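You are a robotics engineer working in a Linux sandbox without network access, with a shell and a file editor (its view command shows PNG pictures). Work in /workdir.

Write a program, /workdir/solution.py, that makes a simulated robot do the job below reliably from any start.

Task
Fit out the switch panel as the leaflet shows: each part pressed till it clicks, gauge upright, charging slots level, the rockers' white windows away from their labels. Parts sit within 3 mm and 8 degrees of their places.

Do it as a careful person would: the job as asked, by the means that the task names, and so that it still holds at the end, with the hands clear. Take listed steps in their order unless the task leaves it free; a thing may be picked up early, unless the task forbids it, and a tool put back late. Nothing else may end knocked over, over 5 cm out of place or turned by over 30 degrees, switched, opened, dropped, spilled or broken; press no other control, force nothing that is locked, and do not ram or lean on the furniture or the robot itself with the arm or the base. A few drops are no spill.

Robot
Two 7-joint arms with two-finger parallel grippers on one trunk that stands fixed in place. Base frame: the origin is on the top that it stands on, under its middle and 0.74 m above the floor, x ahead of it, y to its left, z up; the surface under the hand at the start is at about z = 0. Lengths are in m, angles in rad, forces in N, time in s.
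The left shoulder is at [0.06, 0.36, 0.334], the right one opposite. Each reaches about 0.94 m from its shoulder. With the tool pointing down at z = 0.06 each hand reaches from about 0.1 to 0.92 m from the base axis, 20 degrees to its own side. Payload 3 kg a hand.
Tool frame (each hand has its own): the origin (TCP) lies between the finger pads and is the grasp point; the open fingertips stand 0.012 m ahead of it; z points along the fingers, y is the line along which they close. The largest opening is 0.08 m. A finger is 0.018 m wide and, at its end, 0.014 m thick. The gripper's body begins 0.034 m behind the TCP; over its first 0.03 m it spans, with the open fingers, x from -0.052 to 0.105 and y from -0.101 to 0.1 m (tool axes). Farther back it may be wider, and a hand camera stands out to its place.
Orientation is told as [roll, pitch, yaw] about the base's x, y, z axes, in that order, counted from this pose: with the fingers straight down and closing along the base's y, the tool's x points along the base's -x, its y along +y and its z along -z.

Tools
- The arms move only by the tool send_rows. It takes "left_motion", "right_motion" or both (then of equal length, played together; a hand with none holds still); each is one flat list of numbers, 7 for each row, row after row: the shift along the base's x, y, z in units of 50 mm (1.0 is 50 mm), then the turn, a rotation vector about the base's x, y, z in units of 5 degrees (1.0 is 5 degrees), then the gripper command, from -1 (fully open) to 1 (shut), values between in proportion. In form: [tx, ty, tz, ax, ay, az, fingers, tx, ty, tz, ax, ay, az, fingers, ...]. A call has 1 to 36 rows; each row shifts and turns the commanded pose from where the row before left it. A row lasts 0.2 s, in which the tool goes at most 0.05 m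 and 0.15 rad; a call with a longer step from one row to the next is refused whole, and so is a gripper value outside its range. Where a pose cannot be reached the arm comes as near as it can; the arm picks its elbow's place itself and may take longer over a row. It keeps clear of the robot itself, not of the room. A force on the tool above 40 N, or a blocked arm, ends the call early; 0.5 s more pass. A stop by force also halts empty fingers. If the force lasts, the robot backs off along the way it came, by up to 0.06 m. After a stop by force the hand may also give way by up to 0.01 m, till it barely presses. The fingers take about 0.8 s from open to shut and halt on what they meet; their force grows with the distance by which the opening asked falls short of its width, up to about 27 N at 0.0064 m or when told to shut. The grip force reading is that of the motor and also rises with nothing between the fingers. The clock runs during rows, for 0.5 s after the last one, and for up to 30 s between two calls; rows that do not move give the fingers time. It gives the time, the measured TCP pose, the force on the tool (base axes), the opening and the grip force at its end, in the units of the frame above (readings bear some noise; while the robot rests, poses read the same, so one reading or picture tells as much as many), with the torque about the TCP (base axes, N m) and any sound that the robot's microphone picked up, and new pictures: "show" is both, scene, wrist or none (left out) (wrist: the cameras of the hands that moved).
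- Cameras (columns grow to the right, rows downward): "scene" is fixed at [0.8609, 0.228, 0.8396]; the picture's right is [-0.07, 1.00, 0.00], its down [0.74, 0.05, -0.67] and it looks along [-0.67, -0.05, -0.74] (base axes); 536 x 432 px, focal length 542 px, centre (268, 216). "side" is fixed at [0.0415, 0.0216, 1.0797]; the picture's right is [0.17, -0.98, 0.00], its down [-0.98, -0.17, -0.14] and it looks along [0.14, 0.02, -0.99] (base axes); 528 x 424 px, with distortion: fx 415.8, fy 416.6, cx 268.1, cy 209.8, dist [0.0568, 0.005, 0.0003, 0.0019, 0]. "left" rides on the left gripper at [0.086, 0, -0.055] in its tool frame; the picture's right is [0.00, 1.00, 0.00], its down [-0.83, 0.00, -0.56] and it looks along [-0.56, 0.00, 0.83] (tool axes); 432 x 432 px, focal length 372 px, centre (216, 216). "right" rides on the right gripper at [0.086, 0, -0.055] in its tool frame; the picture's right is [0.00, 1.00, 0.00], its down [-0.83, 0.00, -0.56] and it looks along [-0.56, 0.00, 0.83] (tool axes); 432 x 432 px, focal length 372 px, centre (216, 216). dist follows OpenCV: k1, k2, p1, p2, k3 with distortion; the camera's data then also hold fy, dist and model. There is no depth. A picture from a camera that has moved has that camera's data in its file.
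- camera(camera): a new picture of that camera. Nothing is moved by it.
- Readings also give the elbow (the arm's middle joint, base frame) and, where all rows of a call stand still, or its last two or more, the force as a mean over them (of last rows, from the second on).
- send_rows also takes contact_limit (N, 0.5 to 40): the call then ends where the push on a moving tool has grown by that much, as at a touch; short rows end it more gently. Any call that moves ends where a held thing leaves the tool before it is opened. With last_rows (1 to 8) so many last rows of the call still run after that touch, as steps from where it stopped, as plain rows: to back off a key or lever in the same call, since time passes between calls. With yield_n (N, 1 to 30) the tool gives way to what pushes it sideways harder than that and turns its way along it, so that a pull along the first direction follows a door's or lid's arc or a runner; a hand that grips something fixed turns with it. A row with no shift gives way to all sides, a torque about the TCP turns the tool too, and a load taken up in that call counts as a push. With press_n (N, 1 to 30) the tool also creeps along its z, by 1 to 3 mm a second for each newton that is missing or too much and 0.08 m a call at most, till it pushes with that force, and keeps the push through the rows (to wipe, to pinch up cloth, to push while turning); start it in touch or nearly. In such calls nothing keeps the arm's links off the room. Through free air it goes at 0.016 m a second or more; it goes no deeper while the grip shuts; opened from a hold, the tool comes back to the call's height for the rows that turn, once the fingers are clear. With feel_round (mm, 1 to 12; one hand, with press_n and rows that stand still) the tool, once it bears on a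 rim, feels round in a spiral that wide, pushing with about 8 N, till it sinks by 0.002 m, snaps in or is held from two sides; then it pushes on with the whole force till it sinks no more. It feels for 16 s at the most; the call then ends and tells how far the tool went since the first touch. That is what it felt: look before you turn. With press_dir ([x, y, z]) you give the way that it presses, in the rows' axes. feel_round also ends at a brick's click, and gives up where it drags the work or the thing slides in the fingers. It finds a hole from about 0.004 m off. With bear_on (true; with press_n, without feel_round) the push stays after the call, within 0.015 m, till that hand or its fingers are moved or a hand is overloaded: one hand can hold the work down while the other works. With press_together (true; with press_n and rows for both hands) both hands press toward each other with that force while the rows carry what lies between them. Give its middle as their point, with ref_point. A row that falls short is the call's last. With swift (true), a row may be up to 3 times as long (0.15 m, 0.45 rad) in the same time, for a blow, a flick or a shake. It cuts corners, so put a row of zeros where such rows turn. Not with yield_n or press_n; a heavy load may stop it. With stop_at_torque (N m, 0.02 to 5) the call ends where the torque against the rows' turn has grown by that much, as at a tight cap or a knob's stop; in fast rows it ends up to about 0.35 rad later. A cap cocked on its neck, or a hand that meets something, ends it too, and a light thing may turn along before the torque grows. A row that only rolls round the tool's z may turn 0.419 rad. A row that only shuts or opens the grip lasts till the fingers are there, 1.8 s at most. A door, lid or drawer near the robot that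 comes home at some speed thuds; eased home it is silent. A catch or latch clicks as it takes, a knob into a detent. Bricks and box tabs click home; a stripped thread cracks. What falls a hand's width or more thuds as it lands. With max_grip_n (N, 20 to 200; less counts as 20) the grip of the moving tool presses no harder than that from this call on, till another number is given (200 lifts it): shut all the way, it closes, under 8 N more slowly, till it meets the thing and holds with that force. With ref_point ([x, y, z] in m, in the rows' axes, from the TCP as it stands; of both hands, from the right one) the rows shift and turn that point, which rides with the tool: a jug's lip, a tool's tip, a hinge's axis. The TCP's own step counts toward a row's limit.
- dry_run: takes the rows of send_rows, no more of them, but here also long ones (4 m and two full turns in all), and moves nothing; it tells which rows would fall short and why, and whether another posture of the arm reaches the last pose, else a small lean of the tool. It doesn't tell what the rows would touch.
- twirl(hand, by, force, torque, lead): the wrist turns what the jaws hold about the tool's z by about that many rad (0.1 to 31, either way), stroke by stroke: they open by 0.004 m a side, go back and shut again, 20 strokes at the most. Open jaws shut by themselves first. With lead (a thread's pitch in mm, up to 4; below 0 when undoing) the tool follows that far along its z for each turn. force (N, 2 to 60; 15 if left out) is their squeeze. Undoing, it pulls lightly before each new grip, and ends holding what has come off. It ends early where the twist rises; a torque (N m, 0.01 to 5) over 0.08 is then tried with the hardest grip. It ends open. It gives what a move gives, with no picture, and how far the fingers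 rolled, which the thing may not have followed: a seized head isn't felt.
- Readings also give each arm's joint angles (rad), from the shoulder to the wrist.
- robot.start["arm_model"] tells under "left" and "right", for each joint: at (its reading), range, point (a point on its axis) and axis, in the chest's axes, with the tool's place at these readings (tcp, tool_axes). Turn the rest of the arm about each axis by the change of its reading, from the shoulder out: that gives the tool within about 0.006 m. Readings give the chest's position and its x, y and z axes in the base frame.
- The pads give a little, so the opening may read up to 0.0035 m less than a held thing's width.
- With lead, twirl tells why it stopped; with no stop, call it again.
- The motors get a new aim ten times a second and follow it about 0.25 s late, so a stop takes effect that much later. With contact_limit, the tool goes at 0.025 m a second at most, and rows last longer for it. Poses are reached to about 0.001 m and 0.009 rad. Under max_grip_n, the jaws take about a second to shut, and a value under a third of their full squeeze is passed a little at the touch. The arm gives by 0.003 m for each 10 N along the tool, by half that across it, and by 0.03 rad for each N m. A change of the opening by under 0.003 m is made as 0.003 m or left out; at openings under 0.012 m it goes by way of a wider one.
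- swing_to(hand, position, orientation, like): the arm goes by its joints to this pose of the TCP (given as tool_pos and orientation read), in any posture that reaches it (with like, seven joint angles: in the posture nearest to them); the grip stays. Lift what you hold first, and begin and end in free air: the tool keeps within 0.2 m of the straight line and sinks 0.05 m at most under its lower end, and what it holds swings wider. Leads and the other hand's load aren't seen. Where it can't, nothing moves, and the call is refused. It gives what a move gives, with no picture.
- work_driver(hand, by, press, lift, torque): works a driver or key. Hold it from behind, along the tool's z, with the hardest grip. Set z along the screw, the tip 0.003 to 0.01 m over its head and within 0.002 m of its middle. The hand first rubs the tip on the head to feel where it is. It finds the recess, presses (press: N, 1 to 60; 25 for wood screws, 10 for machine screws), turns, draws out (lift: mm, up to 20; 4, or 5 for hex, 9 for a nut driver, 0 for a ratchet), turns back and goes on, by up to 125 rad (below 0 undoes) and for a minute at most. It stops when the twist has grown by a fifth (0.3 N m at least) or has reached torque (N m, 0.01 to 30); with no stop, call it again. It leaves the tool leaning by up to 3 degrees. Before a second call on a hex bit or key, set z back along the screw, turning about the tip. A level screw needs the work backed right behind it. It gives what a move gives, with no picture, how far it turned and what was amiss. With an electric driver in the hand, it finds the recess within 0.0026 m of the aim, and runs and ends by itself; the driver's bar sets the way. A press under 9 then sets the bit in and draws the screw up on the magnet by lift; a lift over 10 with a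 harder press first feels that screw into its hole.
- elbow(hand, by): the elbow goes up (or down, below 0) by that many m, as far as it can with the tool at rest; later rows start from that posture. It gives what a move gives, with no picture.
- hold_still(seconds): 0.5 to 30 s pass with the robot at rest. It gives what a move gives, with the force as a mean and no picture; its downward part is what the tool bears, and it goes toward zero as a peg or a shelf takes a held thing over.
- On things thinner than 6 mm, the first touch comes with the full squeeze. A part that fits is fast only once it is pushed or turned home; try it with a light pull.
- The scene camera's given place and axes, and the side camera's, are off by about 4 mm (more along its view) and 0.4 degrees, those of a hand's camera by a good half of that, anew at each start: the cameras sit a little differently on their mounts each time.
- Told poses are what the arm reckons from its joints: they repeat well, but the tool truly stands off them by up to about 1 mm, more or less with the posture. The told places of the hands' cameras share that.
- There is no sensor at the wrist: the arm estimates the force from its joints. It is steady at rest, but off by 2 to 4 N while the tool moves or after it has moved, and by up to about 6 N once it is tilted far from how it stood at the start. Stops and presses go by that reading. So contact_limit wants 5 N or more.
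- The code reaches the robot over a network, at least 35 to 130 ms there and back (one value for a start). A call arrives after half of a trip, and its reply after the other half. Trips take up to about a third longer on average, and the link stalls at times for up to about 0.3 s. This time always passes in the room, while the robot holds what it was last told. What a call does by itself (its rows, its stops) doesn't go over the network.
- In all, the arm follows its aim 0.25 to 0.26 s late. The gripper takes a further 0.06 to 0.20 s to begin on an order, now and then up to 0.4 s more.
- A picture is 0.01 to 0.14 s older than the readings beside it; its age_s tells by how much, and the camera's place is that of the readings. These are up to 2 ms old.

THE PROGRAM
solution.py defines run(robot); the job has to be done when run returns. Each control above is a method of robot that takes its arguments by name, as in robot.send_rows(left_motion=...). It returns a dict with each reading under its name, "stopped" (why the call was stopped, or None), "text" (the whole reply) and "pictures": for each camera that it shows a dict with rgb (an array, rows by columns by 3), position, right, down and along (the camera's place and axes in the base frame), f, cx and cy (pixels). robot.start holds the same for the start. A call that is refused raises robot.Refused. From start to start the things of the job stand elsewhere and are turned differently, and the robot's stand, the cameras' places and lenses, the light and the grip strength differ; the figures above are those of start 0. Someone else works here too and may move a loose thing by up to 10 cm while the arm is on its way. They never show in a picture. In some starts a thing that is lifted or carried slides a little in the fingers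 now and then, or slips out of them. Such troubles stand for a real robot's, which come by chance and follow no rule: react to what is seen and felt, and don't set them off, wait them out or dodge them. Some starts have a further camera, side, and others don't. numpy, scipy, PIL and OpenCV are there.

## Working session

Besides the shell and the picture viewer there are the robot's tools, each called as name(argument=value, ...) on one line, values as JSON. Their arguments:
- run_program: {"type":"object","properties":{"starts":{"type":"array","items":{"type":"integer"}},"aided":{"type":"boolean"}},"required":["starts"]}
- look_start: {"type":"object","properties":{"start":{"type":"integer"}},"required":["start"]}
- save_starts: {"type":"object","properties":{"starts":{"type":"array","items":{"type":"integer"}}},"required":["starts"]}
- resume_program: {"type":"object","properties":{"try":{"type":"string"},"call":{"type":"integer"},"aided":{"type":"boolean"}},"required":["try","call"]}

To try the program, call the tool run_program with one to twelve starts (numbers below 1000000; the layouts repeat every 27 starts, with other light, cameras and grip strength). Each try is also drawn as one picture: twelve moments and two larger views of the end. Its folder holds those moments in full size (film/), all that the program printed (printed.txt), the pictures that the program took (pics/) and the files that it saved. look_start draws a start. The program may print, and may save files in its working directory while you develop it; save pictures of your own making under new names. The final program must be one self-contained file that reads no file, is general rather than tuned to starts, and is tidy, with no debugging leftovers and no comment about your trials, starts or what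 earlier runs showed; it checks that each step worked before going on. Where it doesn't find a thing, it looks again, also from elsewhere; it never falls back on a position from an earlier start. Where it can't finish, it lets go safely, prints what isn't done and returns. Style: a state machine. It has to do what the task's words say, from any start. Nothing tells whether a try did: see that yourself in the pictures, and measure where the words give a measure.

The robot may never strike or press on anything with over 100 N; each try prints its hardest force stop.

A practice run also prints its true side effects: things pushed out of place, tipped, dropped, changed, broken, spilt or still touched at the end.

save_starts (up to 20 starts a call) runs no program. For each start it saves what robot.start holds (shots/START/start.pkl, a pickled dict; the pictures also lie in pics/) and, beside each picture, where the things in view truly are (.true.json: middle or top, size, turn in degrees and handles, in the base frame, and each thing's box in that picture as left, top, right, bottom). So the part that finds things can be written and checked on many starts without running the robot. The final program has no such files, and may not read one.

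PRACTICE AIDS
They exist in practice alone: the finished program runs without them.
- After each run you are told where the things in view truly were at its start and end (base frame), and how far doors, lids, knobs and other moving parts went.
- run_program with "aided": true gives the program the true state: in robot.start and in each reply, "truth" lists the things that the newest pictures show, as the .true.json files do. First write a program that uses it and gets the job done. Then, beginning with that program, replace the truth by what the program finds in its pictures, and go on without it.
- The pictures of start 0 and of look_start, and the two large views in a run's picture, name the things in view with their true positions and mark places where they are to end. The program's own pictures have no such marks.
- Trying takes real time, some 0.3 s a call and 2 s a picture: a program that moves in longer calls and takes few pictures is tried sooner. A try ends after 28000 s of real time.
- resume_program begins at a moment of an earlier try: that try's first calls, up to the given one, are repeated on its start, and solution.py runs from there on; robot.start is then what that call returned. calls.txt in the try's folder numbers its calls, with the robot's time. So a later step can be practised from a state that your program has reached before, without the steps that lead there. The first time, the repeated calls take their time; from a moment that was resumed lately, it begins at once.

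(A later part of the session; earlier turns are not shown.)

```bash
cd /workdir && cat src/c_arm.py
```

```text
# ================================================================================== kinematics

# The arm stretched straight up, from its shoulder: each joint's axis and a point on it.
JOINT_AXES = "zyzyzyz"
ELBOW, WRIST, TCP = np.array([[0.0825, 0, 0.316], [0, 0, 0.700], [-0.088, 0, 0.907]])
JOINT_POINTS = np.array([[0, 0, 0], [0, 0, 0], [0, 0, 0], ELBOW, WRIST, WRIST, TCP])
# The right arm's links in that posture as capsules: link, both ends, radius. The left arm is its mirror image.
LINK_CAPSULES = [
    (1, (0, 0, -0.19), (0, -0.03, -0.05), 0.065), (1, (0, -0.07, 0), (0, 0, 0), 0.065),
    (2, (0, 0.07, 0), (0, 0, 0), 0.065), (2, (0, 0.03, 0.06), (0, 0, 0.19), 0.065),
    (3, (0, 0, 0.19), (0.06, 0.04, 0.29), 0.062), (3, (0.0825, 0.055, 0.316), ELBOW, 0.06),
    (4, (0.0825, -0.055, 0.316), ELBOW, 0.06), (4, (0.06, -0.04, 0.34), (0, 0, 0.42), 0.062),
    (5, (0, 0, 0.42), (0, 0.01, 0.50), 0.062), (5, (0, 0.06, 0.53), (0, 0.09, 0.64), 0.04),
    (5, (0, 0.075, 0.70), WRIST, 0.055), (6, WRIST, (-0.088, 0, 0.70), 0.05),
    (6, (-0.088, 0, 0.685), (-0.088, 0, 0.75), 0.048), (7, (-0.088, 0, 0.77), (-0.088, 0, 0.79), 0.048)]
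# The hand as capsules in the tool frame, for coarse checks.
HAND_CAPSULES = [
    ((0, -0.075, -0.068), (0, 0.075, -0.068), 0.042), ((-0.034, 0, -0.057), (-0.034, 0, -0.057), 0.036),
    ((0.03, 0, -0.10), (0.087, 0, -0.058), 0.03), ((0, -0.045, -0.008), (0, 0.045, -0.008), 0.024)]


def capsule_balls(a, b, radius):
    a, b = np.array(a, float), np.array(b, float)
    count = 1 + int(np.ceil(np.linalg.norm(b - a) / (0.8 * radius)))
    return [(*(a + share * (b - a)), radius) for share in np.linspace(0, 1, count)]


# The post between the arms as balls, less the gap that the robot keeps from itself, and its low parts as a shape.
POST = np.array([(0, 0, 0.02, 0.03), *capsule_balls((0, 0, 0.1), (-0.1, 0, 0.65), 0.015)])
POST_FOOT = Shape(Solid(None, [(0, 55), (35, 55)]), Solid(None, [(0, 90, 26), (105, 90, 26)], (-23, 0)))
ROBOT_FEET = [((0.05, 0.36), 0.125), ((0.05, -0.36), 0.125), ((-0.02, 0), 0.095)]  # where the robot hides the bench
BENCH_BACK = 0.03  # the robot stands at the bench's back edge, with only the aisle behind this line


class Chain:
    """One arm's kinematics and shape. Joint angles q are in the robot's own signs."""

    def __init__(self, model, chest):
        self.shoulder = carry(chest, np.array(model["point"][0]))
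        self.limits = np.array(model["range"])
        self.signs = np.array([np.sign(model["axis"][0][2]) if axis == "z" else 1.0 for axis in JOINT_AXES])
        balls = [(link, *ball) for link, *capsule in LINK_CAPSULES for ball in capsule_balls(*capsule)]
        balls += [(8, *ball) for capsule in HAND_CAPSULES for ball in capsule_balls(*capsule)]
        balls = np.array(balls)
        self.ball_links, self.ball_centres, self.ball_radii = balls[:, 0].astype(int), balls[:, 1:4] * [1, self.signs[0], 1], balls[:, 4]
        self.foot = np.array([(self.shoulder[0] - 0.01, self.shoulder[1], z, radius) for z, radius in [(0, 0.085), (0.06, 0.08), (0.12, 0.065)]]
                             + [(*self.shoulder[:2], z, 0.058) for z in (0.17, 0.22, 0.28, 0.33)])

    def frames(self, q):
        """For postures (n, 7), the poses (n, 9, 4, 4) of the foot, the seven links and the tool."""
        angles = np.atleast_2d(q) * self.signs
        frames = np.empty((len(angles), 9, 4, 4))
        frames[:, 0], frames[:, 1:8:2], frames[:, 2:8:2], frames[:, 8] = shift(*self.shoulder), turn("z", angles[:, ::2]), turn("y", angles[:, 1::2]), shift(*TCP)
        frames[:, 1:8, :3, 3] = JOINT_POINTS - (frames[:, 1:8, :3, :3] @ JOINT_POINTS[..., None])[..., 0]
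        for link in range(1, 9):
            frames[:, link] = frames[:, link - 1] @ frames[:, link]
        return frames

    def tool(self, q):
        return self.frames(q)[0, 8]

    def balls(self, q):
        frames = self.frames(q)
        return np.concatenate([carry(frames[:, link], self.ball_centres[self.ball_links == link]) for link in range(1, 9)], 1)

    def body(self, q, hand=True):
        """The whole arm in one posture, as rows of centre and radius."""
        return np.vstack([self.foot, np.column_stack([self.balls(q)[0], self.ball_radii])[(self.ball_links < 8) | hand]])

    def slack(self, q):
        """How far the nearest joint is from its limit."""
        return np.minimum(q - self.limits[:, 0], self.limits[:, 1] - q).min(-1)

    def postures(self, T, slack=0.08):
        """Postures that put the tool at T, solved in closed form for a fan of last-joint angles."""
        a7 = np.tile(np.linspace(*self.limits[6], 72) * self.signs[6], 2)
        R6 = (T @ turn("z", -a7))[:, :3, :3]
        reach = T[:3, 3] - R6 @ (TCP - WRIST) - self.shoulder
        upper, fore = ELBOW, WRIST - ELBOW
        cosine = ((reach ** 2).sum(1) - upper @ upper - fore @ fore) / (2 * np.linalg.norm(upper) * np.linalg.norm(fore))
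        a4 = np.arctan2(upper[0], upper[2]) - np.arctan2(fore[0], fore[2]) + np.arccos(np.clip(cosine, -1, 1))
        in4 = turn("y", -a4)[:, :3, :3] @ upper + fore
        in6 = np.einsum("nji,nj->ni", R6, reach)
        ratio = in4[:, 2] / np.hypot(in6[:, 0], in6[:, 2])
        a6 = np.repeat([1, -1], len(a7) // 2) * np.arccos(np.clip(ratio, -1, 1)) - np.arctan2(in6[:, 0], in6[:, 2])
        in5 = np.einsum("nij,nj->ni", turn("y", a6)[:, :3, :3], in6)
        a5 = np.arctan2(0, in4[:, 0]) - np.arctan2(in5[:, 1], in5[:, 0])
        R3 = R6 @ (turn("y", -a6) @ turn("z", -a5) @ turn("y", -a4))[:, :3, :3]
        a1, a2, a3 = np.arctan2(R3[:, 1, 2], R3[:, 0, 2]), np.arccos(np.clip(R3[:, 2, 2], -1, 1)), np.arctan2(R3[:, 2, 1], -R3[:, 2, 0])
        solved = (abs(cosine) < 1) & (abs(ratio) < 1)
        angles = np.vstack([np.column_stack([a1, a2, a3, a4, a5, a6, a7])[solved],
                            np.column_stack([a1 + np.pi, -a2, a3 + np.pi, a4, a5, a6, a7])[solved]])
        middle = self.limits.mean(1)
        q = middle + wrap(angles * self.signs - middle)
        return q[self.slack(q) > slack]

    def follow(self, q, T):
        """Bring postures (n, 7) to a nearby tool pose by the least joint motion; also tells which arrived."""
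        q = np.array(np.atleast_2d(q))
        axes = np.array([np.eye(3)["xyz".index(axis)] for axis in JOINT_AXES]) * self.signs[:, None]
        for _ in range(8):
            frames = self.frames(q)
            links, tool = frames[:, 1:8], frames[:, 8]
            rest = T[:3, :3] @ tool[:, :3, :3].transpose(0, 2, 1)
            spin = (rest[:, [2, 0, 1], [1, 2, 0]] - rest[:, [1, 2, 0], [2, 0, 1]]) / 2
            error = np.hstack([T[:3, 3] - tool[:, :3, 3], 0.3 * spin])
            size = np.linalg.norm(error, axis=1)
            if size.max() < 2e-4:
                break
            along = np.einsum("nkij,kj->nki", links[..., :3, :3], axes)
            lever = tool[:, None, :3, 3] - np.einsum("nkij,kj->nki", links[..., :3, :3], JOINT_POINTS) - links[..., :3, 3]
            J = np.concatenate([np.cross(along, lever), 0.3 * along], 2)
            error *= np.minimum(1, 0.045 / (size + 1e-9))[:, None]
            q += (J @ np.linalg.solve(J.transpose(0, 2, 1) @ J + 1e-5 * np.eye(6), error[..., None]))[..., 0]
        return q, size < 5e-4
```

```bash
cd /workdir && cat src/e_motion.py
```

```text
# ====================================================================================== motion

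class Link:
    """The robot's controls, with its latest readings and the clicks that it has heard."""

    def __init__(self, robot):
        self.robot, self.readings, self.clicks = robot, dict(robot.start), 0

    def call(self, control, **arguments):
        try:
            reply = getattr(self.robot, control)(**arguments)
        except self.robot.Refused as refusal:
            raise Refusal(f"{control} was refused: {refusal}") from None
        self.readings.update(reply)
        self.clicks += any(sound in str(reply.get("heard")) for sound in ("snap", "click"))
        return reply


class Arm:
    """One arm: its readings, its commanded pose (aim), what it holds, and its elementary moves."""

    def __init__(self, link, side):
        self.link, self.side, self.camera = link, side, Camera()
        chest = pose(link.readings["chest position"], np.transpose(link.readings["chest axes"]))
        self.chain = Chain(link.readings["arm_model"][side], chest)
        self.aim, self.grip = self.pose, -1.0
        self.part = self.hold = self.grasp = None  # the held part, its pose in the tool frame and how it was taken
        self.way_out = []  # the poses through which it gets back into free air
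        self.other, self.random = None, np.random.default_rng(0)
        self.outward = np.sign(self.chain.shoulder[1])
        self.parked = np.array([1.2 * self.outward * self.chain.signs[0], -0.45, 0, 2.1, 0, 1.45, -0.8])

    def reading(self, name):
        return np.array(self.link.readings[f"{self.side}_{name}"])

    @property
    def pose(self):
        return pose(self.reading("tool_pos"), Rotation.from_euler("xyz", self.reading("orientation")).as_matrix() @ DOWN[:3, :3])

    @property
    def q(self):
        return self.reading("joint angles")

    @property
    def opening(self):
        return float(self.reading("width"))

    @property
    def load(self):
        """Points of the held part in the tool frame."""
        return carry(self.hold, self.part.shape.cloud[::3]) if self.part else np.zeros((0, 3))

    def balls(self, hand=True):
        """The arm and its load as rows of centre and radius."""
        load = [(*carry(self.pose @ self.hold, self.part.shape.middle), self.part.shape.radius)] if self.part else []
        return np.vstack([self.chain.body(self.q, hand), *load])

    def call(self, control, **arguments):
        """Use a control that moves; tells why it stopped, if it did. Notices when the held part is gone."""
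        stopped = self.link.call(control, **arguments)["stopped"]
        if self.part and self.opening < 0.4 * self.grasp.width:
            part, self.part, self.aim = self.part, None, self.pose
            part.last_place = self.pose[:3, 3]
            raise Missing(f"the {part.name} slipped out of the {self.side} hand")
        return stopped

    def rows(self, goals, pace):
        rows, start = [], self.aim
        for goal in goals:
            move = np.concatenate([goal[:3, 3] - start[:3, 3], Rotation.from_matrix(goal[:3, :3] @ start[:3, :3].T).as_rotvec()])
            count = int(np.ceil(max(np.linalg.norm(move[:3]) / pace, np.linalg.norm(move[3:]) / min(0.14, 8 * pace), 0.5)))
            rows += [[*(move[:3] / count / 0.05), *(move[3:] / count / (5 * DEG)), self.grip]] * count
            start = goal
        return rows

    def send(self, rows, **options):
        """Play rows; tells why they were stopped, if they were."""
        for first in range(0, len(rows), 36):
            motion = np.ravel(rows[first:first + 36]).tolist()
            stopped = self.call("send_rows", **{self.side + "_motion": motion}, **options)
            if stopped:
                return stopped

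    def push(self, *goals, pace=0.025, rest=0, **options):
        """Command straight lines through the goals, whatever the tool meets; tells why it stopped, if it did."""
        stopped = self.send(self.rows(goals, pace) + [[0] * 6 + [self.grip]] * rest, **options)
        self.aim = self.pose if stopped else goals[-1]
        return stopped

    def move(self, *goals, **options):
        """Go through free air along straight lines."""
        stopped = self.push(*goals, **options)
        distance, angle = gap(self.pose, goals[-1])
        if stopped or distance > 4 * MM or angle > 2 * DEG:
            self.aim = self.pose
            raise Bump(f"the {self.side} arm was {stopped}") if stopped else Stall(f"the {self.side} arm fell short")

    def rehearse(self, *goals):
        """Have the robot check that it can follow straight lines through the goals."""
        text = self.link.call("dry_run", **{self.side + "_motion": np.ravel(self.rows(goals, 0.03)[:36]).tolist()})["text"]
        if "fall short" in text:
            raise Refusal(f"the {self.side} arm cannot follow the planned way")

    def swing(self, q):
        """Go to a nearby posture by the joints."""
        goal = self.chain.tool(q)
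        orientation = Rotation.from_matrix(goal[:3, :3] @ DOWN[:3, :3]).as_euler("xyz")
        stopped = self.call("swing_to", hand=self.side, position=goal[:3, 3].tolist(), orientation=orientation.tolist(), like=q.tolist())
        self.aim = goal
        if stopped or gap(self.pose, goal)[0] > 10 * MM:
            self.aim = self.pose
            raise Bump(f"the {self.side} arm's swing was {stopped}") if stopped else Stall(f"the {self.side} arm's swing fell short")

    def swing_somehow(self, q, splits=2):
        """Swing; if the robot finds no way, go in shorter swings or else in straight lines."""
        try:
            self.swing(q)
        except Refusal:
            if not splits:
                return self.move(self.chain.tool((self.q + q) / 2), self.chain.tool(q))
            self.swing_somehow((self.q + q) / 2, splits - 1)
            self.swing_somehow(q, splits - 1)

    def work_free(self, relief):
        """Try short swings through clear room, in random directions, until the robot makes one."""
        needed = np.minimum(swing_margins(self, self.q[None], relief) - 3 * MM, 0)
        for q in self.q + 0.15 * (self.parked - self.q) + 0.2 * self.random.normal(size=(60, 7)):
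            if self.chain.slack(q) > 0.1 and (swing_margins(self, sweep(self.q, q), relief) > needed).all():
                with contextlib.suppress(Refusal):
                    return self.swing(q)

    def set_fingers(self, opening):
        self.grip = float(np.clip(1 - 2 * opening / WIDEST, -1, 1))
        self.push(self.aim, rest=1)

    def take(self, part, T, grasp):
        """Shut the fingers on the part at T; where they find another width than its own, open them again."""
        opening = self.opening
        self.set_fingers(0)
        if not -(0.45 * grasp.width if grasp.kind == "rough" else 4 * MM) < self.opening - grasp.width < 1.5 * MM:
            found = self.opening
            self.set_fingers(opening)
            raise Setback(f"the {self.side} fingers found {found / MM:.0f} mm, not the {part.name}")
        hold = inverse(self.pose) @ T
        self.part, self.grasp, self.hold = part, grasp, shift(y=-hold[1, 3]) @ hold

    def let_go(self, room):
        self.part = None
        self.set_fingers(self.opening + room)

    def travel(self, q, relief, retries=3):
        """Go to a posture along a clear route; an arm that stalls on it works itself free and takes a new route."""
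        try:
            if np.any(np.greater(gap(self.pose, self.chain.tool(q)), (5 * MM, 2 * DEG))) or abs(self.q - q).max() > 0.3:
                for posture in find_route(self, q, relief):
                    self.swing_somehow(posture)
        except Stall:
            if not retries:
                raise
            self.work_free(relief)
            self.travel(q, relief, retries - 1)

    def park(self, relief):
        self.travel(self.parked, relief)

    def stances(self, place):
        """Postures that leave the other hand room at a place. If that is close by, they are upright, with the shoulder's narrow side to it."""
        x, y, _ = place - self.chain.shoulder
        if np.hypot(x, y) > 0.24:
            return [self.parked]
        bearings = (np.arctan2(y * self.outward, x) - np.array([0, 25, 50]) * DEG + 60 * DEG) % np.pi - 60 * DEG
        return [np.array([bearing * self.outward * self.chain.signs[0], -0.35, 0, 1.1, 0, 1.45, -0.8]) for bearing in bearings]

    def enter(self, way, relief, corner=0):
        """Go to the way's gate, or to a later corner, and on to its last pose but one."""
        self.travel(way.postures[corner], relief)
        self.rehearse(*way.path[corner:], *way.path[-2::-1])
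        self.way_out = way.path[-2::-1]
        self.move(*way.path[corner:-1])

    def leave(self):
        """Go back into free air."""
        stopped = self.way_out and self.push(*self.way_out)
        if stopped:
            raise Setback(f"the {self.side} arm was stopped on its way out: {stopped}")
        self.way_out = []

    def sink(self, goal):
        """Go straight down to the goal for as long as light pushes get on; tells whether the tool came near it."""
        for _ in range(4):
            height = self.pose[2, 3]
            self.push(goal, pace=1.5 * MM, contact_limit=8)
            if self.pose[2, 3] < goal[2, 3] + 3.5 * MM:
                return True
            if height - self.pose[2, 3] < 2 * MM:
                break
        return False

    def press(self, touch, force):
        """Make one slow stroke down past the pose of touch, till the push has grown by the force, and straight back up."""
        above, retreat = self.aim, [0, 0, 0.5, 0, 0, 0, self.grip]
        self.send(self.rows([shift(z=-22 * MM) @ touch], 1.5 * MM) + [retreat], contact_limit=force, last_rows=1)
        self.aim = self.pose
        if all(self.push(above) for _ in range(4)):
            raise Bump(f"the {self.side} hand did not get clear after pressing")

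    def view(self):
        picture = self.link.call("camera", camera=self.side)["pictures"][self.side]
        return View(picture, self.camera, self.opening, np.vstack([self.balls(hand=False), self.other.balls()]))
```

```bash
cd /workdir && cat src/k_job.py
```

```text
# =========================================================================== the state machine

# Where the left hand's camera stands in a survey, and what it looks at; the right hand mirrors this.
SURVEY = [((0.66, 0.62, 0.50), (0.33, 0.66, 0)), ((0.70, 0.36, 0.50), (0.33, 0.38, 0)), ((0.70, 0.10, 0.50), (0.33, 0.12, 0)),
          ((0.45, 0.14, 0.50), (0.33, 0.14, 0)), ((0.32, -0.02, 0.47), (0.25, 0.34, 0)), ((0.14, 0.10, 0.50), (0.36, 0.12, 0)),
          ((0.32, 0.36, 0.47), (0.22, 0.00, 0)), ((0.20, 0.42, 0.50), (0.38, 0.42, 0)), ((0.34, 0.28, 0.47), (0.27, 0.62, 0)),
          ((0.36, 0.68, 0.47), (0.27, 0.40, 0)), ((0.20, 0.70, 0.50), (0.30, 0.70, 0))]
MOST_SETBACKS = 12  # for one part
OVER_SEAT = 5 * MM  # how far over its seat a part is aligned
TOUCHES = np.array([(0, 0), (-1.8, 0), (1.8, 0), (0, 1.5), (0, -1.5)]) * MM  # where the hole is tried for, along and across the hand
PUSHES = 19, 27, 37  # with which a part is pressed, one after the other, till it clicks
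GOOD_MATCH, SURE_MATCH = 0.45, 0.55  # shares of edges that have to fit: in general, and for a plain part that is to be picked


class Job:
    """Each state is a method that gives the next state. A setback leads to the state `recover`."""

    def __init__(self, robot):
        self.link, self.bench = Link(robot), Bench()
        self.arms = [Arm(self.link, side) for side in ("left", "right")]
        self.arms[0].other, self.arms[1].other = self.arms[::-1]
        self.part = self.bench.parts[0]
        self.move = self.offer_way = None  # what is planned
        self.trouble, self.snags, self.survey_due = None, [], True
        self.surveys = self.setbacks = self.setbacks_in_hand = self.misses = self.presses = 0
        self.clicks = np.inf  # how many had been heard when the part was lowered into its seat
        self.faults = []

    def run(self):
        state = self.raise_hands
        while state:
            try:
                state = state()
            except Setback as trouble:
                self.trouble, state = trouble, self.recover

    # ------------------------------------------------------------------------------- helpers

    @property
    def holder(self):
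        return next((arm for arm in self.arms if arm.part), None)

    @property
    def clicked(self):
        return self.link.clicks > self.clicks

    def planner(self):
        return Planner(self.bench, self.arms, self.part, self.snags)

    def park(self):
        relief = self.bench.relief()
        arms = sorted(self.arms, key=lambda arm: -arm.pose[1, 3] * arm.outward)
        with contextlib.suppress(Setback):
            arms[0].park(relief)
        for arm in arms[::-1]:
            arm.park(relief)

    def enter(self, arm, way, corner=0):
        """Send one arm along a way, with the other one standing aside."""
        relief = self.bench.relief()
        try:
            arm.other.travel(way.other_q, relief)
        except Refusal:
            arm.park(relief)
            arm.other.travel(way.other_q, relief)
        arm.enter(way, relief, corner)

    def look_from(self, arm, eye, target):
        """A view of the target from the eye, or None if the arm cannot get there."""
        relief = self.bench.relief()
        way = viewpoint(arm, eye, target, relief)
        with contextlib.suppress(Setback):
            if way:
                arm.travel(way.postures[0], relief)
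                return arm.view()

    def see_seat(self, view, T):
        """The pose of the part's seat as a close view shows it, with the part at T; brings the panel's pose up to date."""
        bench, seat = self.bench, self.bench.panel @ self.part.seat
        hidden = view.screen([(self.part.shape.solids, T)] + [(part.shape.solids, bench.panel @ part.seat) for part in bench.seated])
        seen, match = fit(PANEL, bench.panel, [(view, hidden)], seat, [3 * MM, 3 * MM, 1.5 * MM, 0.006, 0.006, 0.02])
        if match < GOOD_MATCH:
            raise Missing("the panel is not where it was")
        seen = seen @ self.part.seat
        bench.panel = shift(*seen[:2, 3], seat[2, 3]) @ turn("z", heading(seen)) @ inverse(self.part.seat)
        return seen

    def see_held(self, holder, *views):
        """The pose of a held part as close views from either hand show it; brings its hold up to date."""
        hands = [(hand_solids(round(arm.opening / MM)), arm.pose) for arm in self.arms]
        sights = [(view, view.screen([hand for arm, hand in zip(self.arms, hands) if arm.camera is not view.camera])) for view in views]
        look = functools.partial(fit, self.part.shape, holder.pose @ holder.hold, sights, holder.pose)
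        T, match = look([3.5 * MM, 1.2 * MM, 3.5 * MM, 0.02, 0.1, 0.02])
        if match < 0.7:  # it may have slid a long way in the fingers
            slid_far = look([5 * MM, 1.2 * MM, 5 * MM, 0.02, 0.4, 0.02])
            T, match = slid_far if slid_far[1] > match + 0.12 else (T, match)
        if match < GOOD_MATCH or not has_its_colour(self.part, T, views):
            raise Setback(f"the {self.part.name} cannot be made out in the {holder.side} hand")
        T = turned_by_marks(self.part, T, views)
        holder.hold = inverse(holder.pose) @ T
        return T

    def nearest_turn(self, seat, T):
        """The seat, turned in the permitted way that is nearest to the part's pose T."""
        if len(self.part.turns) > 4:
            return seat @ turn("z", heading(inverse(seat) @ T))
        return min(seat @ turn("z", np.array(self.part.turns) * DEG), key=lambda turned: gap(turned, T)[1])

    # -------------------------------------------------------------------------------- states

    def raise_hands(self):
        for arm in self.arms:
            arm.move(shift(z=max(0, 0.38 - arm.pose[2, 3])) @ arm.pose)
        return self.survey

    def survey(self):
        """Look at the whole bench from many sides, and closely round the place where a part was missed."""
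        self.move, views = None, []
        self.park()
        random, place = np.random.default_rng(self.surveys), self.part.last_place
        ring = [] if place is None else carry(shift(*place[:2]) @ turn("z", np.arange(8) * 45 * DEG + self.surveys), np.array([[0.22, 0, 0.4], [0, 0, 0]]))
        for arm in self.arms:
            stations = np.array(SURVEY) * [1, arm.outward, 1] + random.uniform(-1, 1, (len(SURVEY), 2, 3)) * [[min(self.surveys, 2) * 0.025], [0]]
            own = list(filter(None, (self.look_from(arm, *station) for station in stations)))
            if not own:
                raise Missing(f"the {arm.side} hand got no view of the bench")
            arm.camera.learn_bench(own)
            close = [self.look_from(arm, *station) for station in ring]
            ring = [station for station, view in zip(ring, close) if not view]
            views += own + list(filter(None, close))
            arm.park(self.bench.relief())
        self.surveys += 1
        self.bench.study(views, [arm.part for arm in self.arms])
        self.survey_due = False
        return self.choose

    def choose(self):
        """Plan how to pick the next part of the leaflet."""
        self.move, self.setbacks_in_hand, self.clicks = None, 0, np.inf
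        if self.survey_due:
            return self.survey
        if self.holder:
            return self.decide
        part = next((part for part in self.bench.parts if not part.seated), None)
        if part is None:
            return self.finish
        if part is not self.part:
            self.part, self.setbacks, self.snags = part, 0, []
        if part.pose is None:
            raise Missing(f"the {part.name} is not in sight")
        planner = self.planner()
        if not planner.can_seat():
            part.last_place = (self.bench.panel @ part.seat)[:3, 3]
            raise Missing(f"there is no room at the {part.name}'s seat")
        self.move = planner.pick(part.pose)
        if not self.move or planner.snag_cost(self.move.tool) > 20:
            self.move = planner.rough_pick(part.pose) or self.move
        if not self.move or planner.snag_cost(self.move.tool) > 35:
            self.bench.doubt(part)
            self.move, self.snags = None, [(tool, aversion / 2) for tool, aversion in self.snags]
            raise Missing(f"there is no room to pick the {part.name}")
        return self.approach

    def approach(self):
        self.move.arm.set_fingers(self.move.opening)
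        self.enter(self.move.arm, self.move.way)
        return self.inspect

    def inspect(self):
        """Measure the part from just above it, and fit the planned move to it."""
        part, view = self.part, self.move.arm.view()
        middle = carry(part.pose, part.shape.middle)
        sigmas = [3 * MM, 3 * MM, 1.5 * MM, 0.06, 0.06, 0.08] if part.leans else [4 * MM, 4 * MM, 0.3 * MM, 0.005, 0.005, 0.08]
        T, match = fit(part.shape, part.pose, [(view, view.screen(self.bench.near(middle, part)))], shift(*middle), sigmas)
        if match < (GOOD_MATCH if part.marks else SURE_MATCH) + 0.1 * part.leans or not has_its_colour(part, T, [view]):
            self.bench.doubt(part)
            self.move = None
            raise Missing(f"the {part.name} is not where it was")
        part.pose = turned_by_marks(part, T, [view])
        planner = self.planner()
        self.move = (planner.rough_pick if self.move.grasp.kind == "rough" else planner.pick)(part.pose, like=self.move)
        if not self.move:
            raise Refusal(f"the {part.name} has to be picked another way")
        return self.pick

    def pick(self):
        arm, part = self.move.arm, self.part
        gate, hover, tool = self.move.way.path
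        arm.rehearse(hover, tool, hover, gate)
        arm.set_fingers(self.move.opening)
        arm.way_out = [hover, gate]
        arm.move(hover, between(hover, tool, 0.3))
        arm.move(tool, contact_limit=10)
        arm.take(part, part.pose, self.move.grasp)
        in_seat = gap(part.pose, self.bench.panel @ part.seat)[0] < 5 * MM
        if in_seat and arm.push(shift(z=0.01) @ tool, pace=1.5 * MM, contact_limit=6):
            return self.leave_in_seat
        part.pose = None
        arm.leave()
        return self.decide

    def leave_in_seat(self):
        """A part that holds against a light pull is left where it is, or the panel would come along."""
        arm, self.part.seated = self.move.arm, True
        self.faults.append(f"the {self.part.name} sits fast but was not heard to click")
        arm.push(self.move.tool)
        arm.let_go(self.move.opening - arm.grasp.width)
        arm.leave()
        return self.choose

    def decide(self):
        """Plan what to do with the held part: seat it, hand it over or else lay it down to be picked anew."""
        arm, planner = self.holder, self.planner()
        self.move = None
        if self.setbacks_in_hand < 3:
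            self.move = planner.seating(arm, arm.grasp, arm.hold)
            if self.move:
                return self.carry_to_seat
            meeting = arm.grasp.kind == "body" and planner.meeting(arm, arm.grasp, arm.hold)
            if meeting:
                self.offer_way, self.move = meeting.offer, meeting.take
                return self.hold_out
        return self.lay_down

    def hold_out(self):
        taker = self.move.arm
        self.enter(taker.other, self.offer_way, corner=1)
        taker.set_fingers(self.move.opening)
        taker.enter(self.move.way, self.bench.relief())
        return self.hand_over

    def hand_over(self):
        """Both cameras measure the part twice while the taker comes to take its head; then the giver lets go."""
        taker, giver = self.move.arm, self.move.arm.other
        T = self.see_held(giver, giver.view(), taker.view())
        grasp = self.planner().retake(giver, T, self.move)
        if not grasp:
            raise Setback(f"the {self.part.name} has to be handed over another way")
        taker.set_fingers(min(grasp.width + 14 * MM, WIDEST))
        taker.move(T @ grasp.tool @ shift(z=-0.035))
        T = self.see_held(giver, giver.view(), taker.view())
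        taker.way_out.insert(0, T @ grasp.tool @ shift(z=-0.035))
        taker.move(taker.way_out[0], T @ grasp.tool, contact_limit=10)
        taker.take(self.part, T, grasp)
        giver.let_go(16 * MM)
        giver.leave()
        taker.way_out.pop()
        taker.leave()
        self.setbacks_in_hand = 0
        return self.decide

    def lay_down(self):
        arm, part = self.holder, self.part
        self.move = self.planner().laying(arm, arm.grasp, arm.hold)
        if not self.move:
            raise Missing(f"there is no room to lay the {part.name} down")
        self.enter(arm, self.move.way)
        arm.move(shift(z=0.02) @ self.move.tool)
        arm.push(shift(z=0.5 * MM) @ self.move.tool, contact_limit=7)
        laid = self.move.tool @ arm.hold
        arm.let_go(self.move.opening - arm.grasp.width)
        views = []
        for rise in 0.07, 0.12:
            with contextlib.suppress(Stall):
                arm.move(shift(z=rise) @ self.move.tool)
            views.append(arm.view())
        arm.way_out = arm.way_out[-1:]
        arm.leave()
        self.bench.find_again(part, laid[:3, 3] * [1, 1, 0], views)
        self.setbacks += 1
        return self.choose if self.setbacks <= MOST_SETBACKS else self.finish

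    def carry_to_seat(self):
        self.enter(self.move.arm, self.move.way)
        self.misses = self.presses = 0
        return self.sight

    def sight(self):
        """From well above, measure how the part is held and where its seat is, and fit the planned move to that."""
        arm, view = self.move.arm, self.move.arm.view()
        T = self.see_held(arm, view)
        seat = self.see_seat(view, T)
        move = self.planner().seating(arm, arm.grasp, arm.hold, like=self.move)
        if not (move and self.part.marks_read):
            raise Setback(f"the {self.part.name} cannot be seated as it is held")
        gate, hover, tool = move.way.path
        arm.rehearse(hover, tool, hover, gate)
        self.move, arm.way_out = move, [hover, gate]
        goal = self.nearest_turn(seat, move.tool @ arm.hold) @ shift(z=self.part.depth + OVER_SEAT) @ inverse(T) @ arm.aim
        arm.move(shift(z=move.rise - self.part.depth - OVER_SEAT) @ goal, shift(z=0.01) @ goal)
        arm.move(goal, contact_limit=10)
        return self.align

    def align(self):
        """Bring the part's tip just over its seat, measuring both in the same pictures."""
        arm = self.move.arm
        for _ in range(4):
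            view = arm.view()
            T = self.see_held(arm, view)
            goal = self.nearest_turn(self.see_seat(view, T), T) @ shift(z=self.part.depth + OVER_SEAT)
            tip = shift(z=-self.part.depth * self.part.has_stem)
            error = step_of(inverse(goal @ tip) @ T @ tip)
            if np.hypot(*error[:2]) < 0.6 * MM and abs(error[2]) < 2 * MM and np.linalg.norm(error[3:]) < 1.2 * DEG:
                break
            goal = goal @ inverse(T) @ arm.aim
            arm.move(shift(z=8 * MM) @ goal, shift(z=4 * MM) @ goal, goal)
        return self.lower

    def lower(self):
        """Lower the part into its seat. While it bears on the rim, lift it and try a little to each side; then align it anew."""
        arm, over = self.move.arm, self.move.arm.aim
        drop = self.part.depth + OVER_SEAT - max(2.5 * MM, self.move.short)
        across = unit(over[:3, 1] * [1, 1, 0])
        self.clicks = self.link.clicks
        for aside in TOUCHES @ [np.cross([0, 0, 1], across), across]:
            if aside.any():
                arm.push(shift(*aside) @ over)
            if arm.sink(shift(z=-drop) @ shift(*aside) @ over) or self.clicked:
                return self.release
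            arm.push(shift(z=over[2, 3] - arm.aim[2, 3]) @ arm.aim)
        self.misses += 1
        if self.misses > 1:
            raise Setback(f"the {self.part.name} does not go into its seat")
        return self.align

    def release(self):
        """Let the part go before it clicks, since its snap would jerk a hand that grips it."""
        arm = self.move.arm
        self.part.pose = shift(z=-self.move.short) @ arm.pose @ arm.hold
        arm.let_go(self.move.opening - arm.grasp.width)
        arm.move(shift(z=min(0.05, self.move.rise) - self.move.short) @ arm.aim)
        return self.check

    def check(self):
        """See how the part sits. Till it has clicked it is pressed, or else picked anew."""
        arm, part, view = self.move.arm, self.part, self.move.arm.view()
        seat = self.see_seat(view, part.pose)
        T, match = fit(part.shape, self.nearest_turn(seat, part.pose), [(view, view.screen())], seat, [0.7 * MM, 0.7 * MM, 2 * MM, 0.02, 0.02, 0.02])
        T = turned_by_marks(part, T, [view])
        distance, angle = gap(self.nearest_turn(seat, T), T)
        if self.clicked:
            part.seated = True
            print(f"The {part.name} has clicked, {distance / MM:.1f} mm and {angle / DEG:.1f} degrees from its place.")
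            if match > GOOD_MATCH and (distance > 3 * MM or angle > 8 * DEG):
                self.faults.append(f"the {part.name} does not sit true")
            arm.leave()
            return self.choose
        part.pose = self.bench.panel @ part.seat @ inverse(seat) @ T
        if distance > 9 * MM or angle > 6 * DEG:
            raise Setback(f"the {part.name} stands askew in its seat")
        if self.presses > 1:
            raise Setback(f"the {part.name} does not click")
        return self.press

    def press(self):
        """Press on the middle of the part's face with the fingertips; a shaft that stands out of it goes between them."""
        arm, over = self.move.arm, self.move.arm.aim
        self.presses += 1
        x, y, z = self.part.shape.corners.T
        face = z[np.hypot(x, y) > 8 * MM].max()
        arm.set_fingers(13 * MM * (z.max() > face + MM))
        tips = carry(arm.aim, np.array([[-8 * MM, 0, TIP], [0, 0, TIP + MM], [8 * MM, 0, TIP]]))
        touch = shift(*(carry(self.part.pose, np.array([0, 0, face])) - tips[tips[:, 2].argmin()])) @ arm.aim
        arm.move(shift(z=0.016) @ touch)
        for force in PUSHES:
            if not self.clicked:
                arm.press(touch, force)
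        arm.move(over)
        arm.set_fingers(self.move.opening)
        return self.check

    def recover(self):
        """Get both arms into free air, and go on from what is known then."""
        print(f"Setback: {self.trouble}.")
        self.part.seated |= self.clicked
        self.setbacks += self.trouble.burden
        self.setbacks_in_hand += self.trouble.burden
        if self.move:
            self.snags.append((self.move.tool, self.trouble.aversion))
            self.move = None
        if self.setbacks > MOST_SETBACKS + 3:
            return self.report
        if self.holder and self.part.seated:
            self.holder.let_go(8 * MM)
        for arm in sorted(self.arms, key=lambda arm: bool(arm.part)):
            arm.leave()
        if self.setbacks > MOST_SETBACKS:
            return self.lay_down if self.holder else self.finish
        if self.survey_due:
            return self.survey
        self.survey_due = isinstance(self.trouble, Missing)
        if self.holder:
            return self.lay_down if self.survey_due else self.decide
        return self.choose

    def finish(self):
        self.park()
        return self.report

    def report(self):
        faults = self.faults + [f"the {part.name} is not fitted" for part in self.bench.parts if not part.seated]
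        print("Not done: " + "; ".join(faults) + "." if faults else "All parts are fitted and have clicked.")


def run(robot):
    Job(robot).run()
```

```bash
cd /workdir && for r in 045_start303 045_start38 045_start301; do echo == $r; awk '{$1="";$2="";$3=""; print}' runs/$r/calls.txt | cut -c1-120 | sort | uniq -c | sort -rn | head -12; done; cat runs/045_start303/printed.txt | tail -30 | cut -c1-200; ls runs/045_start303/pics | wc -l; ls runs/045_start303/pics | tail -5
```

```text
== 045_start303
    709    swing_to
    439    send_rows
    362    camera
     88    dry_run
== 045_start38
    366    swing_to
    315    send_rows
    196    camera
     62    dry_run
== 045_start301
    317    send_rows
    194    swing_to
    108    camera
     60    dry_run
Setback: the gauge is not in sight.
The gauge has clicked, 0.1 mm and 0.2 degrees from its place.
Setback: the charging outlet slipped out of the right hand.
Setback: the charging outlet slipped out of the left hand.
The charging outlet has clicked, 1.5 mm and 0.2 degrees from its place.
Setback: the power outlet slipped out of the right hand.
The power outlet has clicked, 1.5 mm and 0.5 degrees from its place.
Setback: the dimmer slipped out of the left hand.
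The dimmer has clicked, 0.7 mm and 0.5 degrees from its place.
The knob has clicked, 0.5 mm and 0.3 degrees from its place.
Setback: the right fingers found 0 mm, not the red rocker.
Setback: the red rocker is not where it was.
Setback: the red rocker slipped out of the right hand.
The red rocker has clicked, 0.4 mm and 0.7 degrees from its place.
The green rocker has clicked, 0.8 mm and 1.4 degrees from its place.
Setback: the left arm was stopped on its way out: stopped in row 4 (left hand): the held thing left the tool; the commanded pose is now the measured one.
Setback: the blue rocker slipped out of the left hand.
The blue rocker has clicked, 0.9 mm and 1.1 degrees from its place.
The yellow rocker has clicked, 0.2 mm and 1.3 degrees from its place.
All parts are fitted and have clicked.
732
993_left.png
995_left.json
995_left.png
998_left.json
998_left.png
```

```bash
cd /workdir && cat dev_solution.py; cat t113.py; python - <<'E'
import re
for r in ['045_start301']:
    L=[l.split() for l in open(f'runs/{r}/calls.txt')]
    t=0; out=[]
    for l in L:
        d=float(l[1])-t; t=float(l[1])
        out.append(f"{l[0]}{l[3][:2]}:{d:.1f}")
    print(' '.join(out[200:420]))
E
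```

```text
import sys
sys.path.insert(0,'/workdir')
import devrun
def run(robot):
    devrun.run(robot,stop=lambda job,name: job.setbacks>8 or job.link.readings['clock']>3000)
import sys,devlog,numpy as np,glob,re,os
for d in sorted(glob.glob('runs/04[4-9]_start*')):
    if not (os.path.exists(d+'/log.pkl') and os.path.exists(d+'/trace.txt')): continue
    tr=[l for l in open(d+'/trace.txt') if re.match(r'\d+ t=',l)]
    taps=[(int(l.split()[0]),int(n.split()[0]),l.split('[')[1].split(']')[0]) for l,n in zip(tr,tr[1:]) if ' press ' in l]
    if not taps: continue
    try: L=devlog.load(d)
    except Exception: continue
    for a,b,name in taps:
        out=[];lean=0
        for name_,k,o in L[a+3:b-1]:
            if name_!='send_rows' or 'refused' in o: continue
            h='left' if 'left_motion' in k else 'right'
            lean=np.hypot(*o[h+'_orientation'][:2])
            out.append(f"{o[h+'_tool_pos'][2]*1e3:.1f}/{o[h+'_contact_force'][2]:.0f}"+('*' if o.get('heard') else '')+('!' if 'limit at' in str(o['stopped']) else ''))
        print(d[5:],name[:8],f'{np.degrees(lean):.0f}',' '.join(out[:-1]))
201se:0.9 202se:4.3 203se:0.7 204se:1.0 205se:1.4 206ca:0.0 207se:1.9 208se:1.6 209sw:2.1 210sw:2.0 211sw:1.7 212sw:1.8 213dr:0.0 214se:1.2 215ca:0.0 216dr:1.1 217se:1.0 218se:0.9 219se:2.3 220se:1.3 221se:1.6 222sw:3.4 223sw:1.8 224dr:0.1 225se:1.1 226se:1.0 227se:1.3 228se:1.2 229se:1.1 230ca:0.1 231se:1.0 232ca:0.0 233se:1.0 234se:3.2 235sw:2.6 236sw:2.3 237sw:2.8 238sw:2.1 239sw:2.2 240sw:1.8 241sw:1.3 242sw:1.3 243sw:1.4 244dr:0.0 245se:1.2 246ca:0.0 247dr:1.0 248se:0.9 249se:1.0 250se:2.3 251se:1.1 252se:1.6 253sw:2.7 254sw:1.9 255sw:1.7 256dr:0.1 257se:0.8 258se:0.9 259sw:2.0 260sw:2.0 261sw:2.7 262dr:0.0 263se:1.6 264ca:0.0 265ca:0.1 266se:1.5 267se:1.0 268ca:0.0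 269ca:0.1 270se:2.7 271se:1.4 272se:1.1 273se:1.6 274se:1.1 275sw:3.1 276sw:2.7 277sw:2.0 278sw:2.0 279sw:1.7 280sw:1.8 281sw:1.8 282dr:0.1 283se:1.2 284ca:0.1 285dr:0.7 286se:1.1 287se:1.0 288ca:0.1 289se:4.7 290se:1.3 291se:1.2 292ca:0.0 293se:2.2 294se:1.1 295se:4.3 296se:0.7 297se:4.8 298se:0.7 299se:1.1 300se:1.4 301ca:0.0 302se:1.9 303se:1.5 304sw:2.3 305dr:0.1 306se:1.3 307ca:0.1 308dr:0.4 309se:0.9 310se:1.2 311se:2.2 312se:1.2 313se:1.7 314sw:2.4 315dr:0.0 316se:1.2 317ca:0.0 318dr:0.8 319se:1.2 320se:0.9 321ca:0.1 322se:3.2 323se:1.2 324se:0.9 325ca:0.1 326se:2.0 327se:0.8 328se:4.5 329se:0.8 330se:0.7 331se:1.8 332ca:0.1 333se:1.8 334se:4.3 335sw:2.0 336dr:0.0 337se:1.2 338ca:0.1 339dr:1.5 340se:0.9 341se:1.0 342se:2.2 343se:1.2 344se:1.5 345sw:2.9 346sw:2.3 347sw:1.6 348sw:1.9 349dr:0.1 350se:0.7 351se:1.2 352sw:2.8 353sw:2.8 354dr:0.0 355se:1.9 356ca:0.0 357ca:0.1 358se:1.4 359se:0.9 360ca:0.1 361ca:0.0 362se:2.5 363se:1.4 364se:1.1 365se:1.6 366se:1.3 367sw:1.5 368sw:2.7 369sw:2.7 370sw:2.4 371sw:1.9 372dr:0.1 373se:1.2 374ca:0.0 375dr:0.7 376se:1.0 377se:0.9 378ca:0.1 379se:5.3 380se:1.1 381se:1.0 382ca:0.0 383se:2.0 384se:0.9 385se:4.7 386se:0.8 387se:0.9 388se:1.4 389ca:0.0 390se:1.9 391se:5.2 392sw:2.4 393sw:2.4 394sw:1.6 395sw:1.5 396dr:0.1 397se:1.1 398ca:0.1 399dr:2.3 400se:1.0 401se:0.9 402se:2.3 403se:1.9 404se:1.5 405sw:4.4 406sw:2.3 407sw:1.6 408sw:1.4 409sw:2.2 410dr:0.1 411se:1.1 412se:1.0 413se:1.3 414se:1.2 415se:1.2 416ca:0.1 417se:0.9 418ca:0.1 419se:1.0 420se:5.5
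```

```bash
cd /workdir && cat > t115.py <<'E'
import sys
for r in sys.argv[1:]:
    print('==',r)
    L=[l.split() for l in open(f'runs/{r}/calls.txt')]
    t=0; seg=[]; 
    for l in L:
        d=float(l[1])-t; t=float(l[1])
        if l[3]=='camera':
            if len(seg)>=3 and all(k=='send_rows' for _,k,_ in seg):
                print(seg[0][0],f't={t:.0f}',' '.join(f'{d:.1f}' for _,_,d in seg))
            seg=[]
        else: seg.append((l[0],l[3],d))
E
python t115.py 045_start303 045_start38 045_start301 045_start302
```

```text
== 045_start303
158 t=279 5.5 1.2 1.7
162 t=296 2.3 1.0 4.5 0.7 5.0 0.7 1.0 1.6
439 t=739 5.6 1.2 0.9
443 t=755 2.2 0.9 4.4 0.7 4.9 0.8 0.9 1.6
637 t=1070 5.7 1.2 1.0
641 t=1087 2.3 1.0 4.5 0.7 5.2 0.7 1.0 1.3
834 t=1404 5.1 1.2 0.9
838 t=1415 2.3 1.0 4.2 0.8 0.9 1.4
873 t=1461 3.8 1.2 1.0
877 t=1478 2.6 0.8 4.9 0.7 5.3 0.8 0.8 1.4
1209 t=1995 5.5 1.2 0.9
1213 t=2006 2.6 1.0 4.8 0.7 1.0 1.3
1276 t=2096 5.7 1.2 0.9
1280 t=2108 2.4 0.9 5.0 0.8 1.0 1.5
1494 t=2433 5.8 1.2 1.2
1498 t=2445 2.7 1.0 4.1 1.7 1.0 1.5
1585 t=2574 5.7 1.2 0.9
1589 t=2585 2.5 1.0 4.3 0.7 1.0 1.4
== 045_start38
94 t=158 5.4 1.3 1.1
98 t=175 2.2 0.9 4.5 0.7 5.2 0.8 0.9 1.6
128 t=206 5.6 1.4 0.9
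132 t=221 1.9 0.9 4.3 0.7 4.4 0.8 0.9 1.6
189 t=311 5.6 1.1 1.7
193 t=322 1.9 0.9 4.4 0.7 1.0 1.5
374 t=596 4.6 1.3 1.0
378 t=606 1.9 1.0 4.0 0.8 0.9 1.4
415 t=651 3.3 1.2 0.9
419 t=661 2.2 0.8 4.4 0.8 0.7 1.4
619 t=963 5.3 1.2 1.7
623 t=979 2.3 1.0 4.3 0.7 4.5 0.7 1.0 1.3
687 t=1061 5.4 1.3 1.2
691 t=1071 2.4 0.9 3.1 0.7 1.0 1.7
865 t=1343 5.8 1.3 1.0
869 t=1354 2.7 0.9 4.8 0.7 1.0 1.3
925 t=1427 5.1 1.5 0.9
929 t=1438 2.9 1.1 3.7 0.7 1.0 1.5
== 045_start301
93 t=159 5.5 1.2 1.0
97 t=176 2.3 1.0 4.8 0.7 5.6 0.8 0.9 1.6
129 t=210 5.7 1.1 1.0
133 t=228 2.1 0.9 5.0 0.8 5.1 0.8 0.9 1.6
196 t=314 5.7 1.2 0.9
200 t=325 2.1 0.9 4.3 0.7 1.0 1.4
289 t=442 4.7 1.3 1.2
293 t=458 2.2 1.1 4.3 0.7 4.8 0.7 1.1 1.4
322 t=485 3.2 1.2 0.9
326 t=496 2.0 0.8 4.5 0.8 0.7 1.8
379 t=565 5.3 1.1 1.0
383 t=576 2.0 0.9 4.7 0.8 0.9 1.4
470 t=696 5.2 1.2 1.0
474 t=706 2.2 1.0 3.4 0.7 1.0 1.4
567 t=849 5.2 1.2 0.9
571 t=866 2.5 0.9 4.8 0.8 5.3 0.8 0.9 1.4
655 t=981 5.4 1.2 0.9
659 t=992 2.2 0.9 5.0 0.7 1.0 1.5
== 045_start302
90 t=159 5.4 1.2 1.0
94 t=176 2.3 1.0 4.4 0.7 5.2 0.7 1.0 1.7
126 t=213 5.6 1.2 1.7
130 t=230 1.9 0.9 4.5 0.8 5.0 0.8 1.0 1.5
219 t=365 5.6 1.2 1.1
223 t=375 2.1 1.0 3.8 0.7 1.0 1.6
318 t=511 4.6 1.3 1.0
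322 t=528 2.0 0.9 4.2 0.8 4.8 0.8 1.0 1.7
358 t=566 3.2 1.3 1.0
362 t=583 1.9 0.8 4.7 0.8 5.1 0.8 0.9 1.5
451 t=702 5.2 1.3 1.0
455 t=718 1.9 1.0 4.7 0.7 5.3 0.8 0.9 1.4
546 t=850 5.2 1.2 0.9
550 t=869 2.3 1.0 5.1 0.7 6.0 0.8 0.9 1.6
636 t=980 5.3 1.2 1.0
640 t=991 2.2 1.0 4.9 0.8 0.9 1.6
799 t=1250 5.9 1.2 0.9
803 t=1261 2.6 1.0 5.0 0.7 1.0 1.3
```

View /workdir/runs/045_start303/film.png

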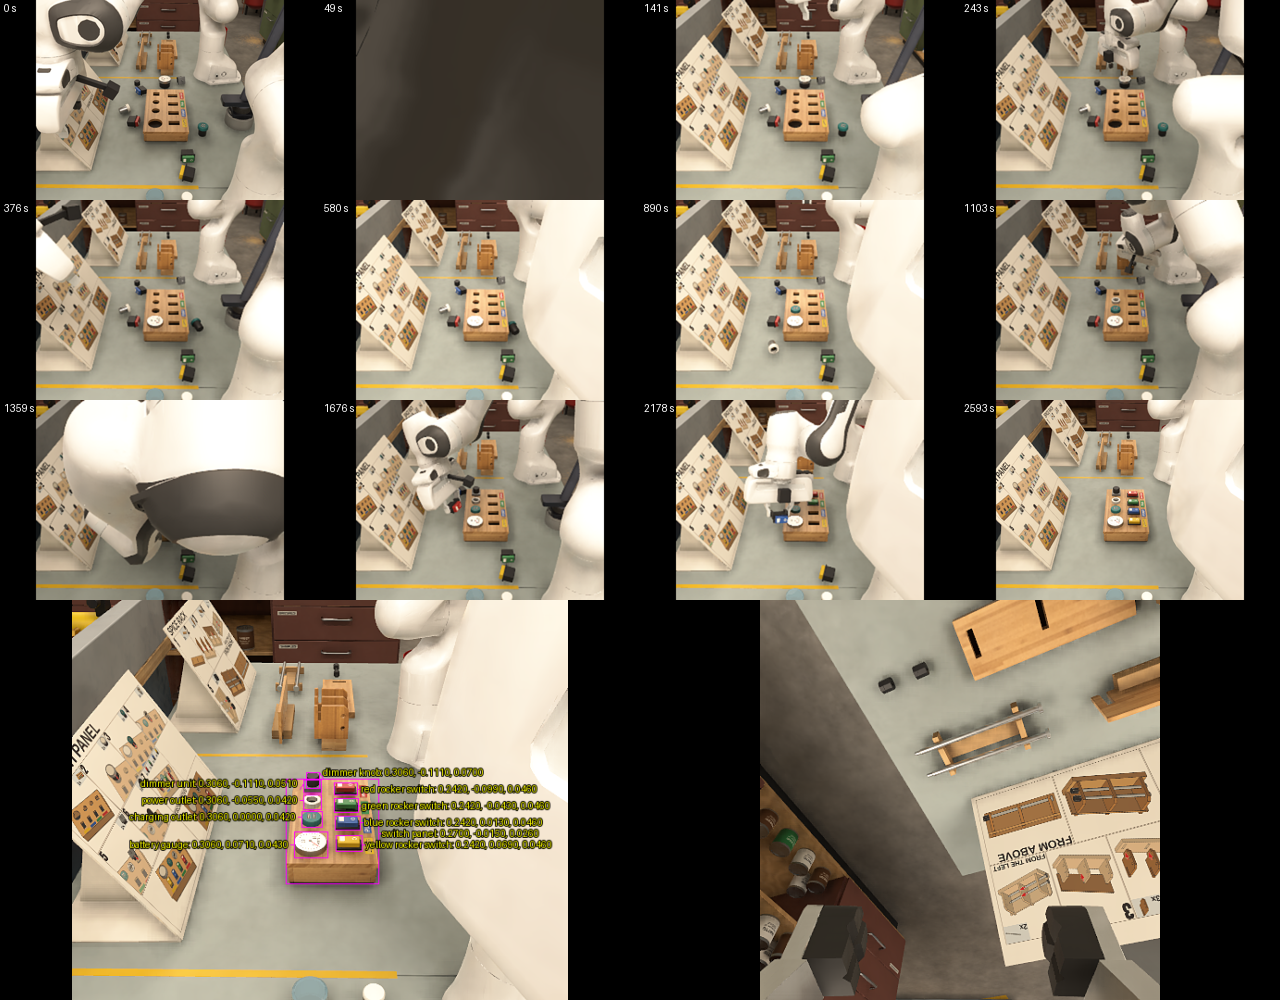

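```bash
cd /workdir && cp solution.py sol_045.py && cp -r src src_bak_045 && cat > solution.py <<'E'
def run(robot):
    s=robot.start
    print(s['text'][:900])
    print({k:v for k,v in s.items() if k in('stopped','heard')})
E
sed -n 1494,1504p runs/045_start303/calls.txt
```

```text
1494 2430.6 s send_rows
1495 2431.8 s send_rows
1496 2433.0 s send_rows
1497 2433.0 s camera
1498 2435.7 s send_rows
1499 2436.7 s send_rows
1500 2440.8 s send_rows
1501 2442.5 s send_rows
1502 2443.5 s send_rows
1503 2445.0 s send_rows
1504 2445.1 s camera
```

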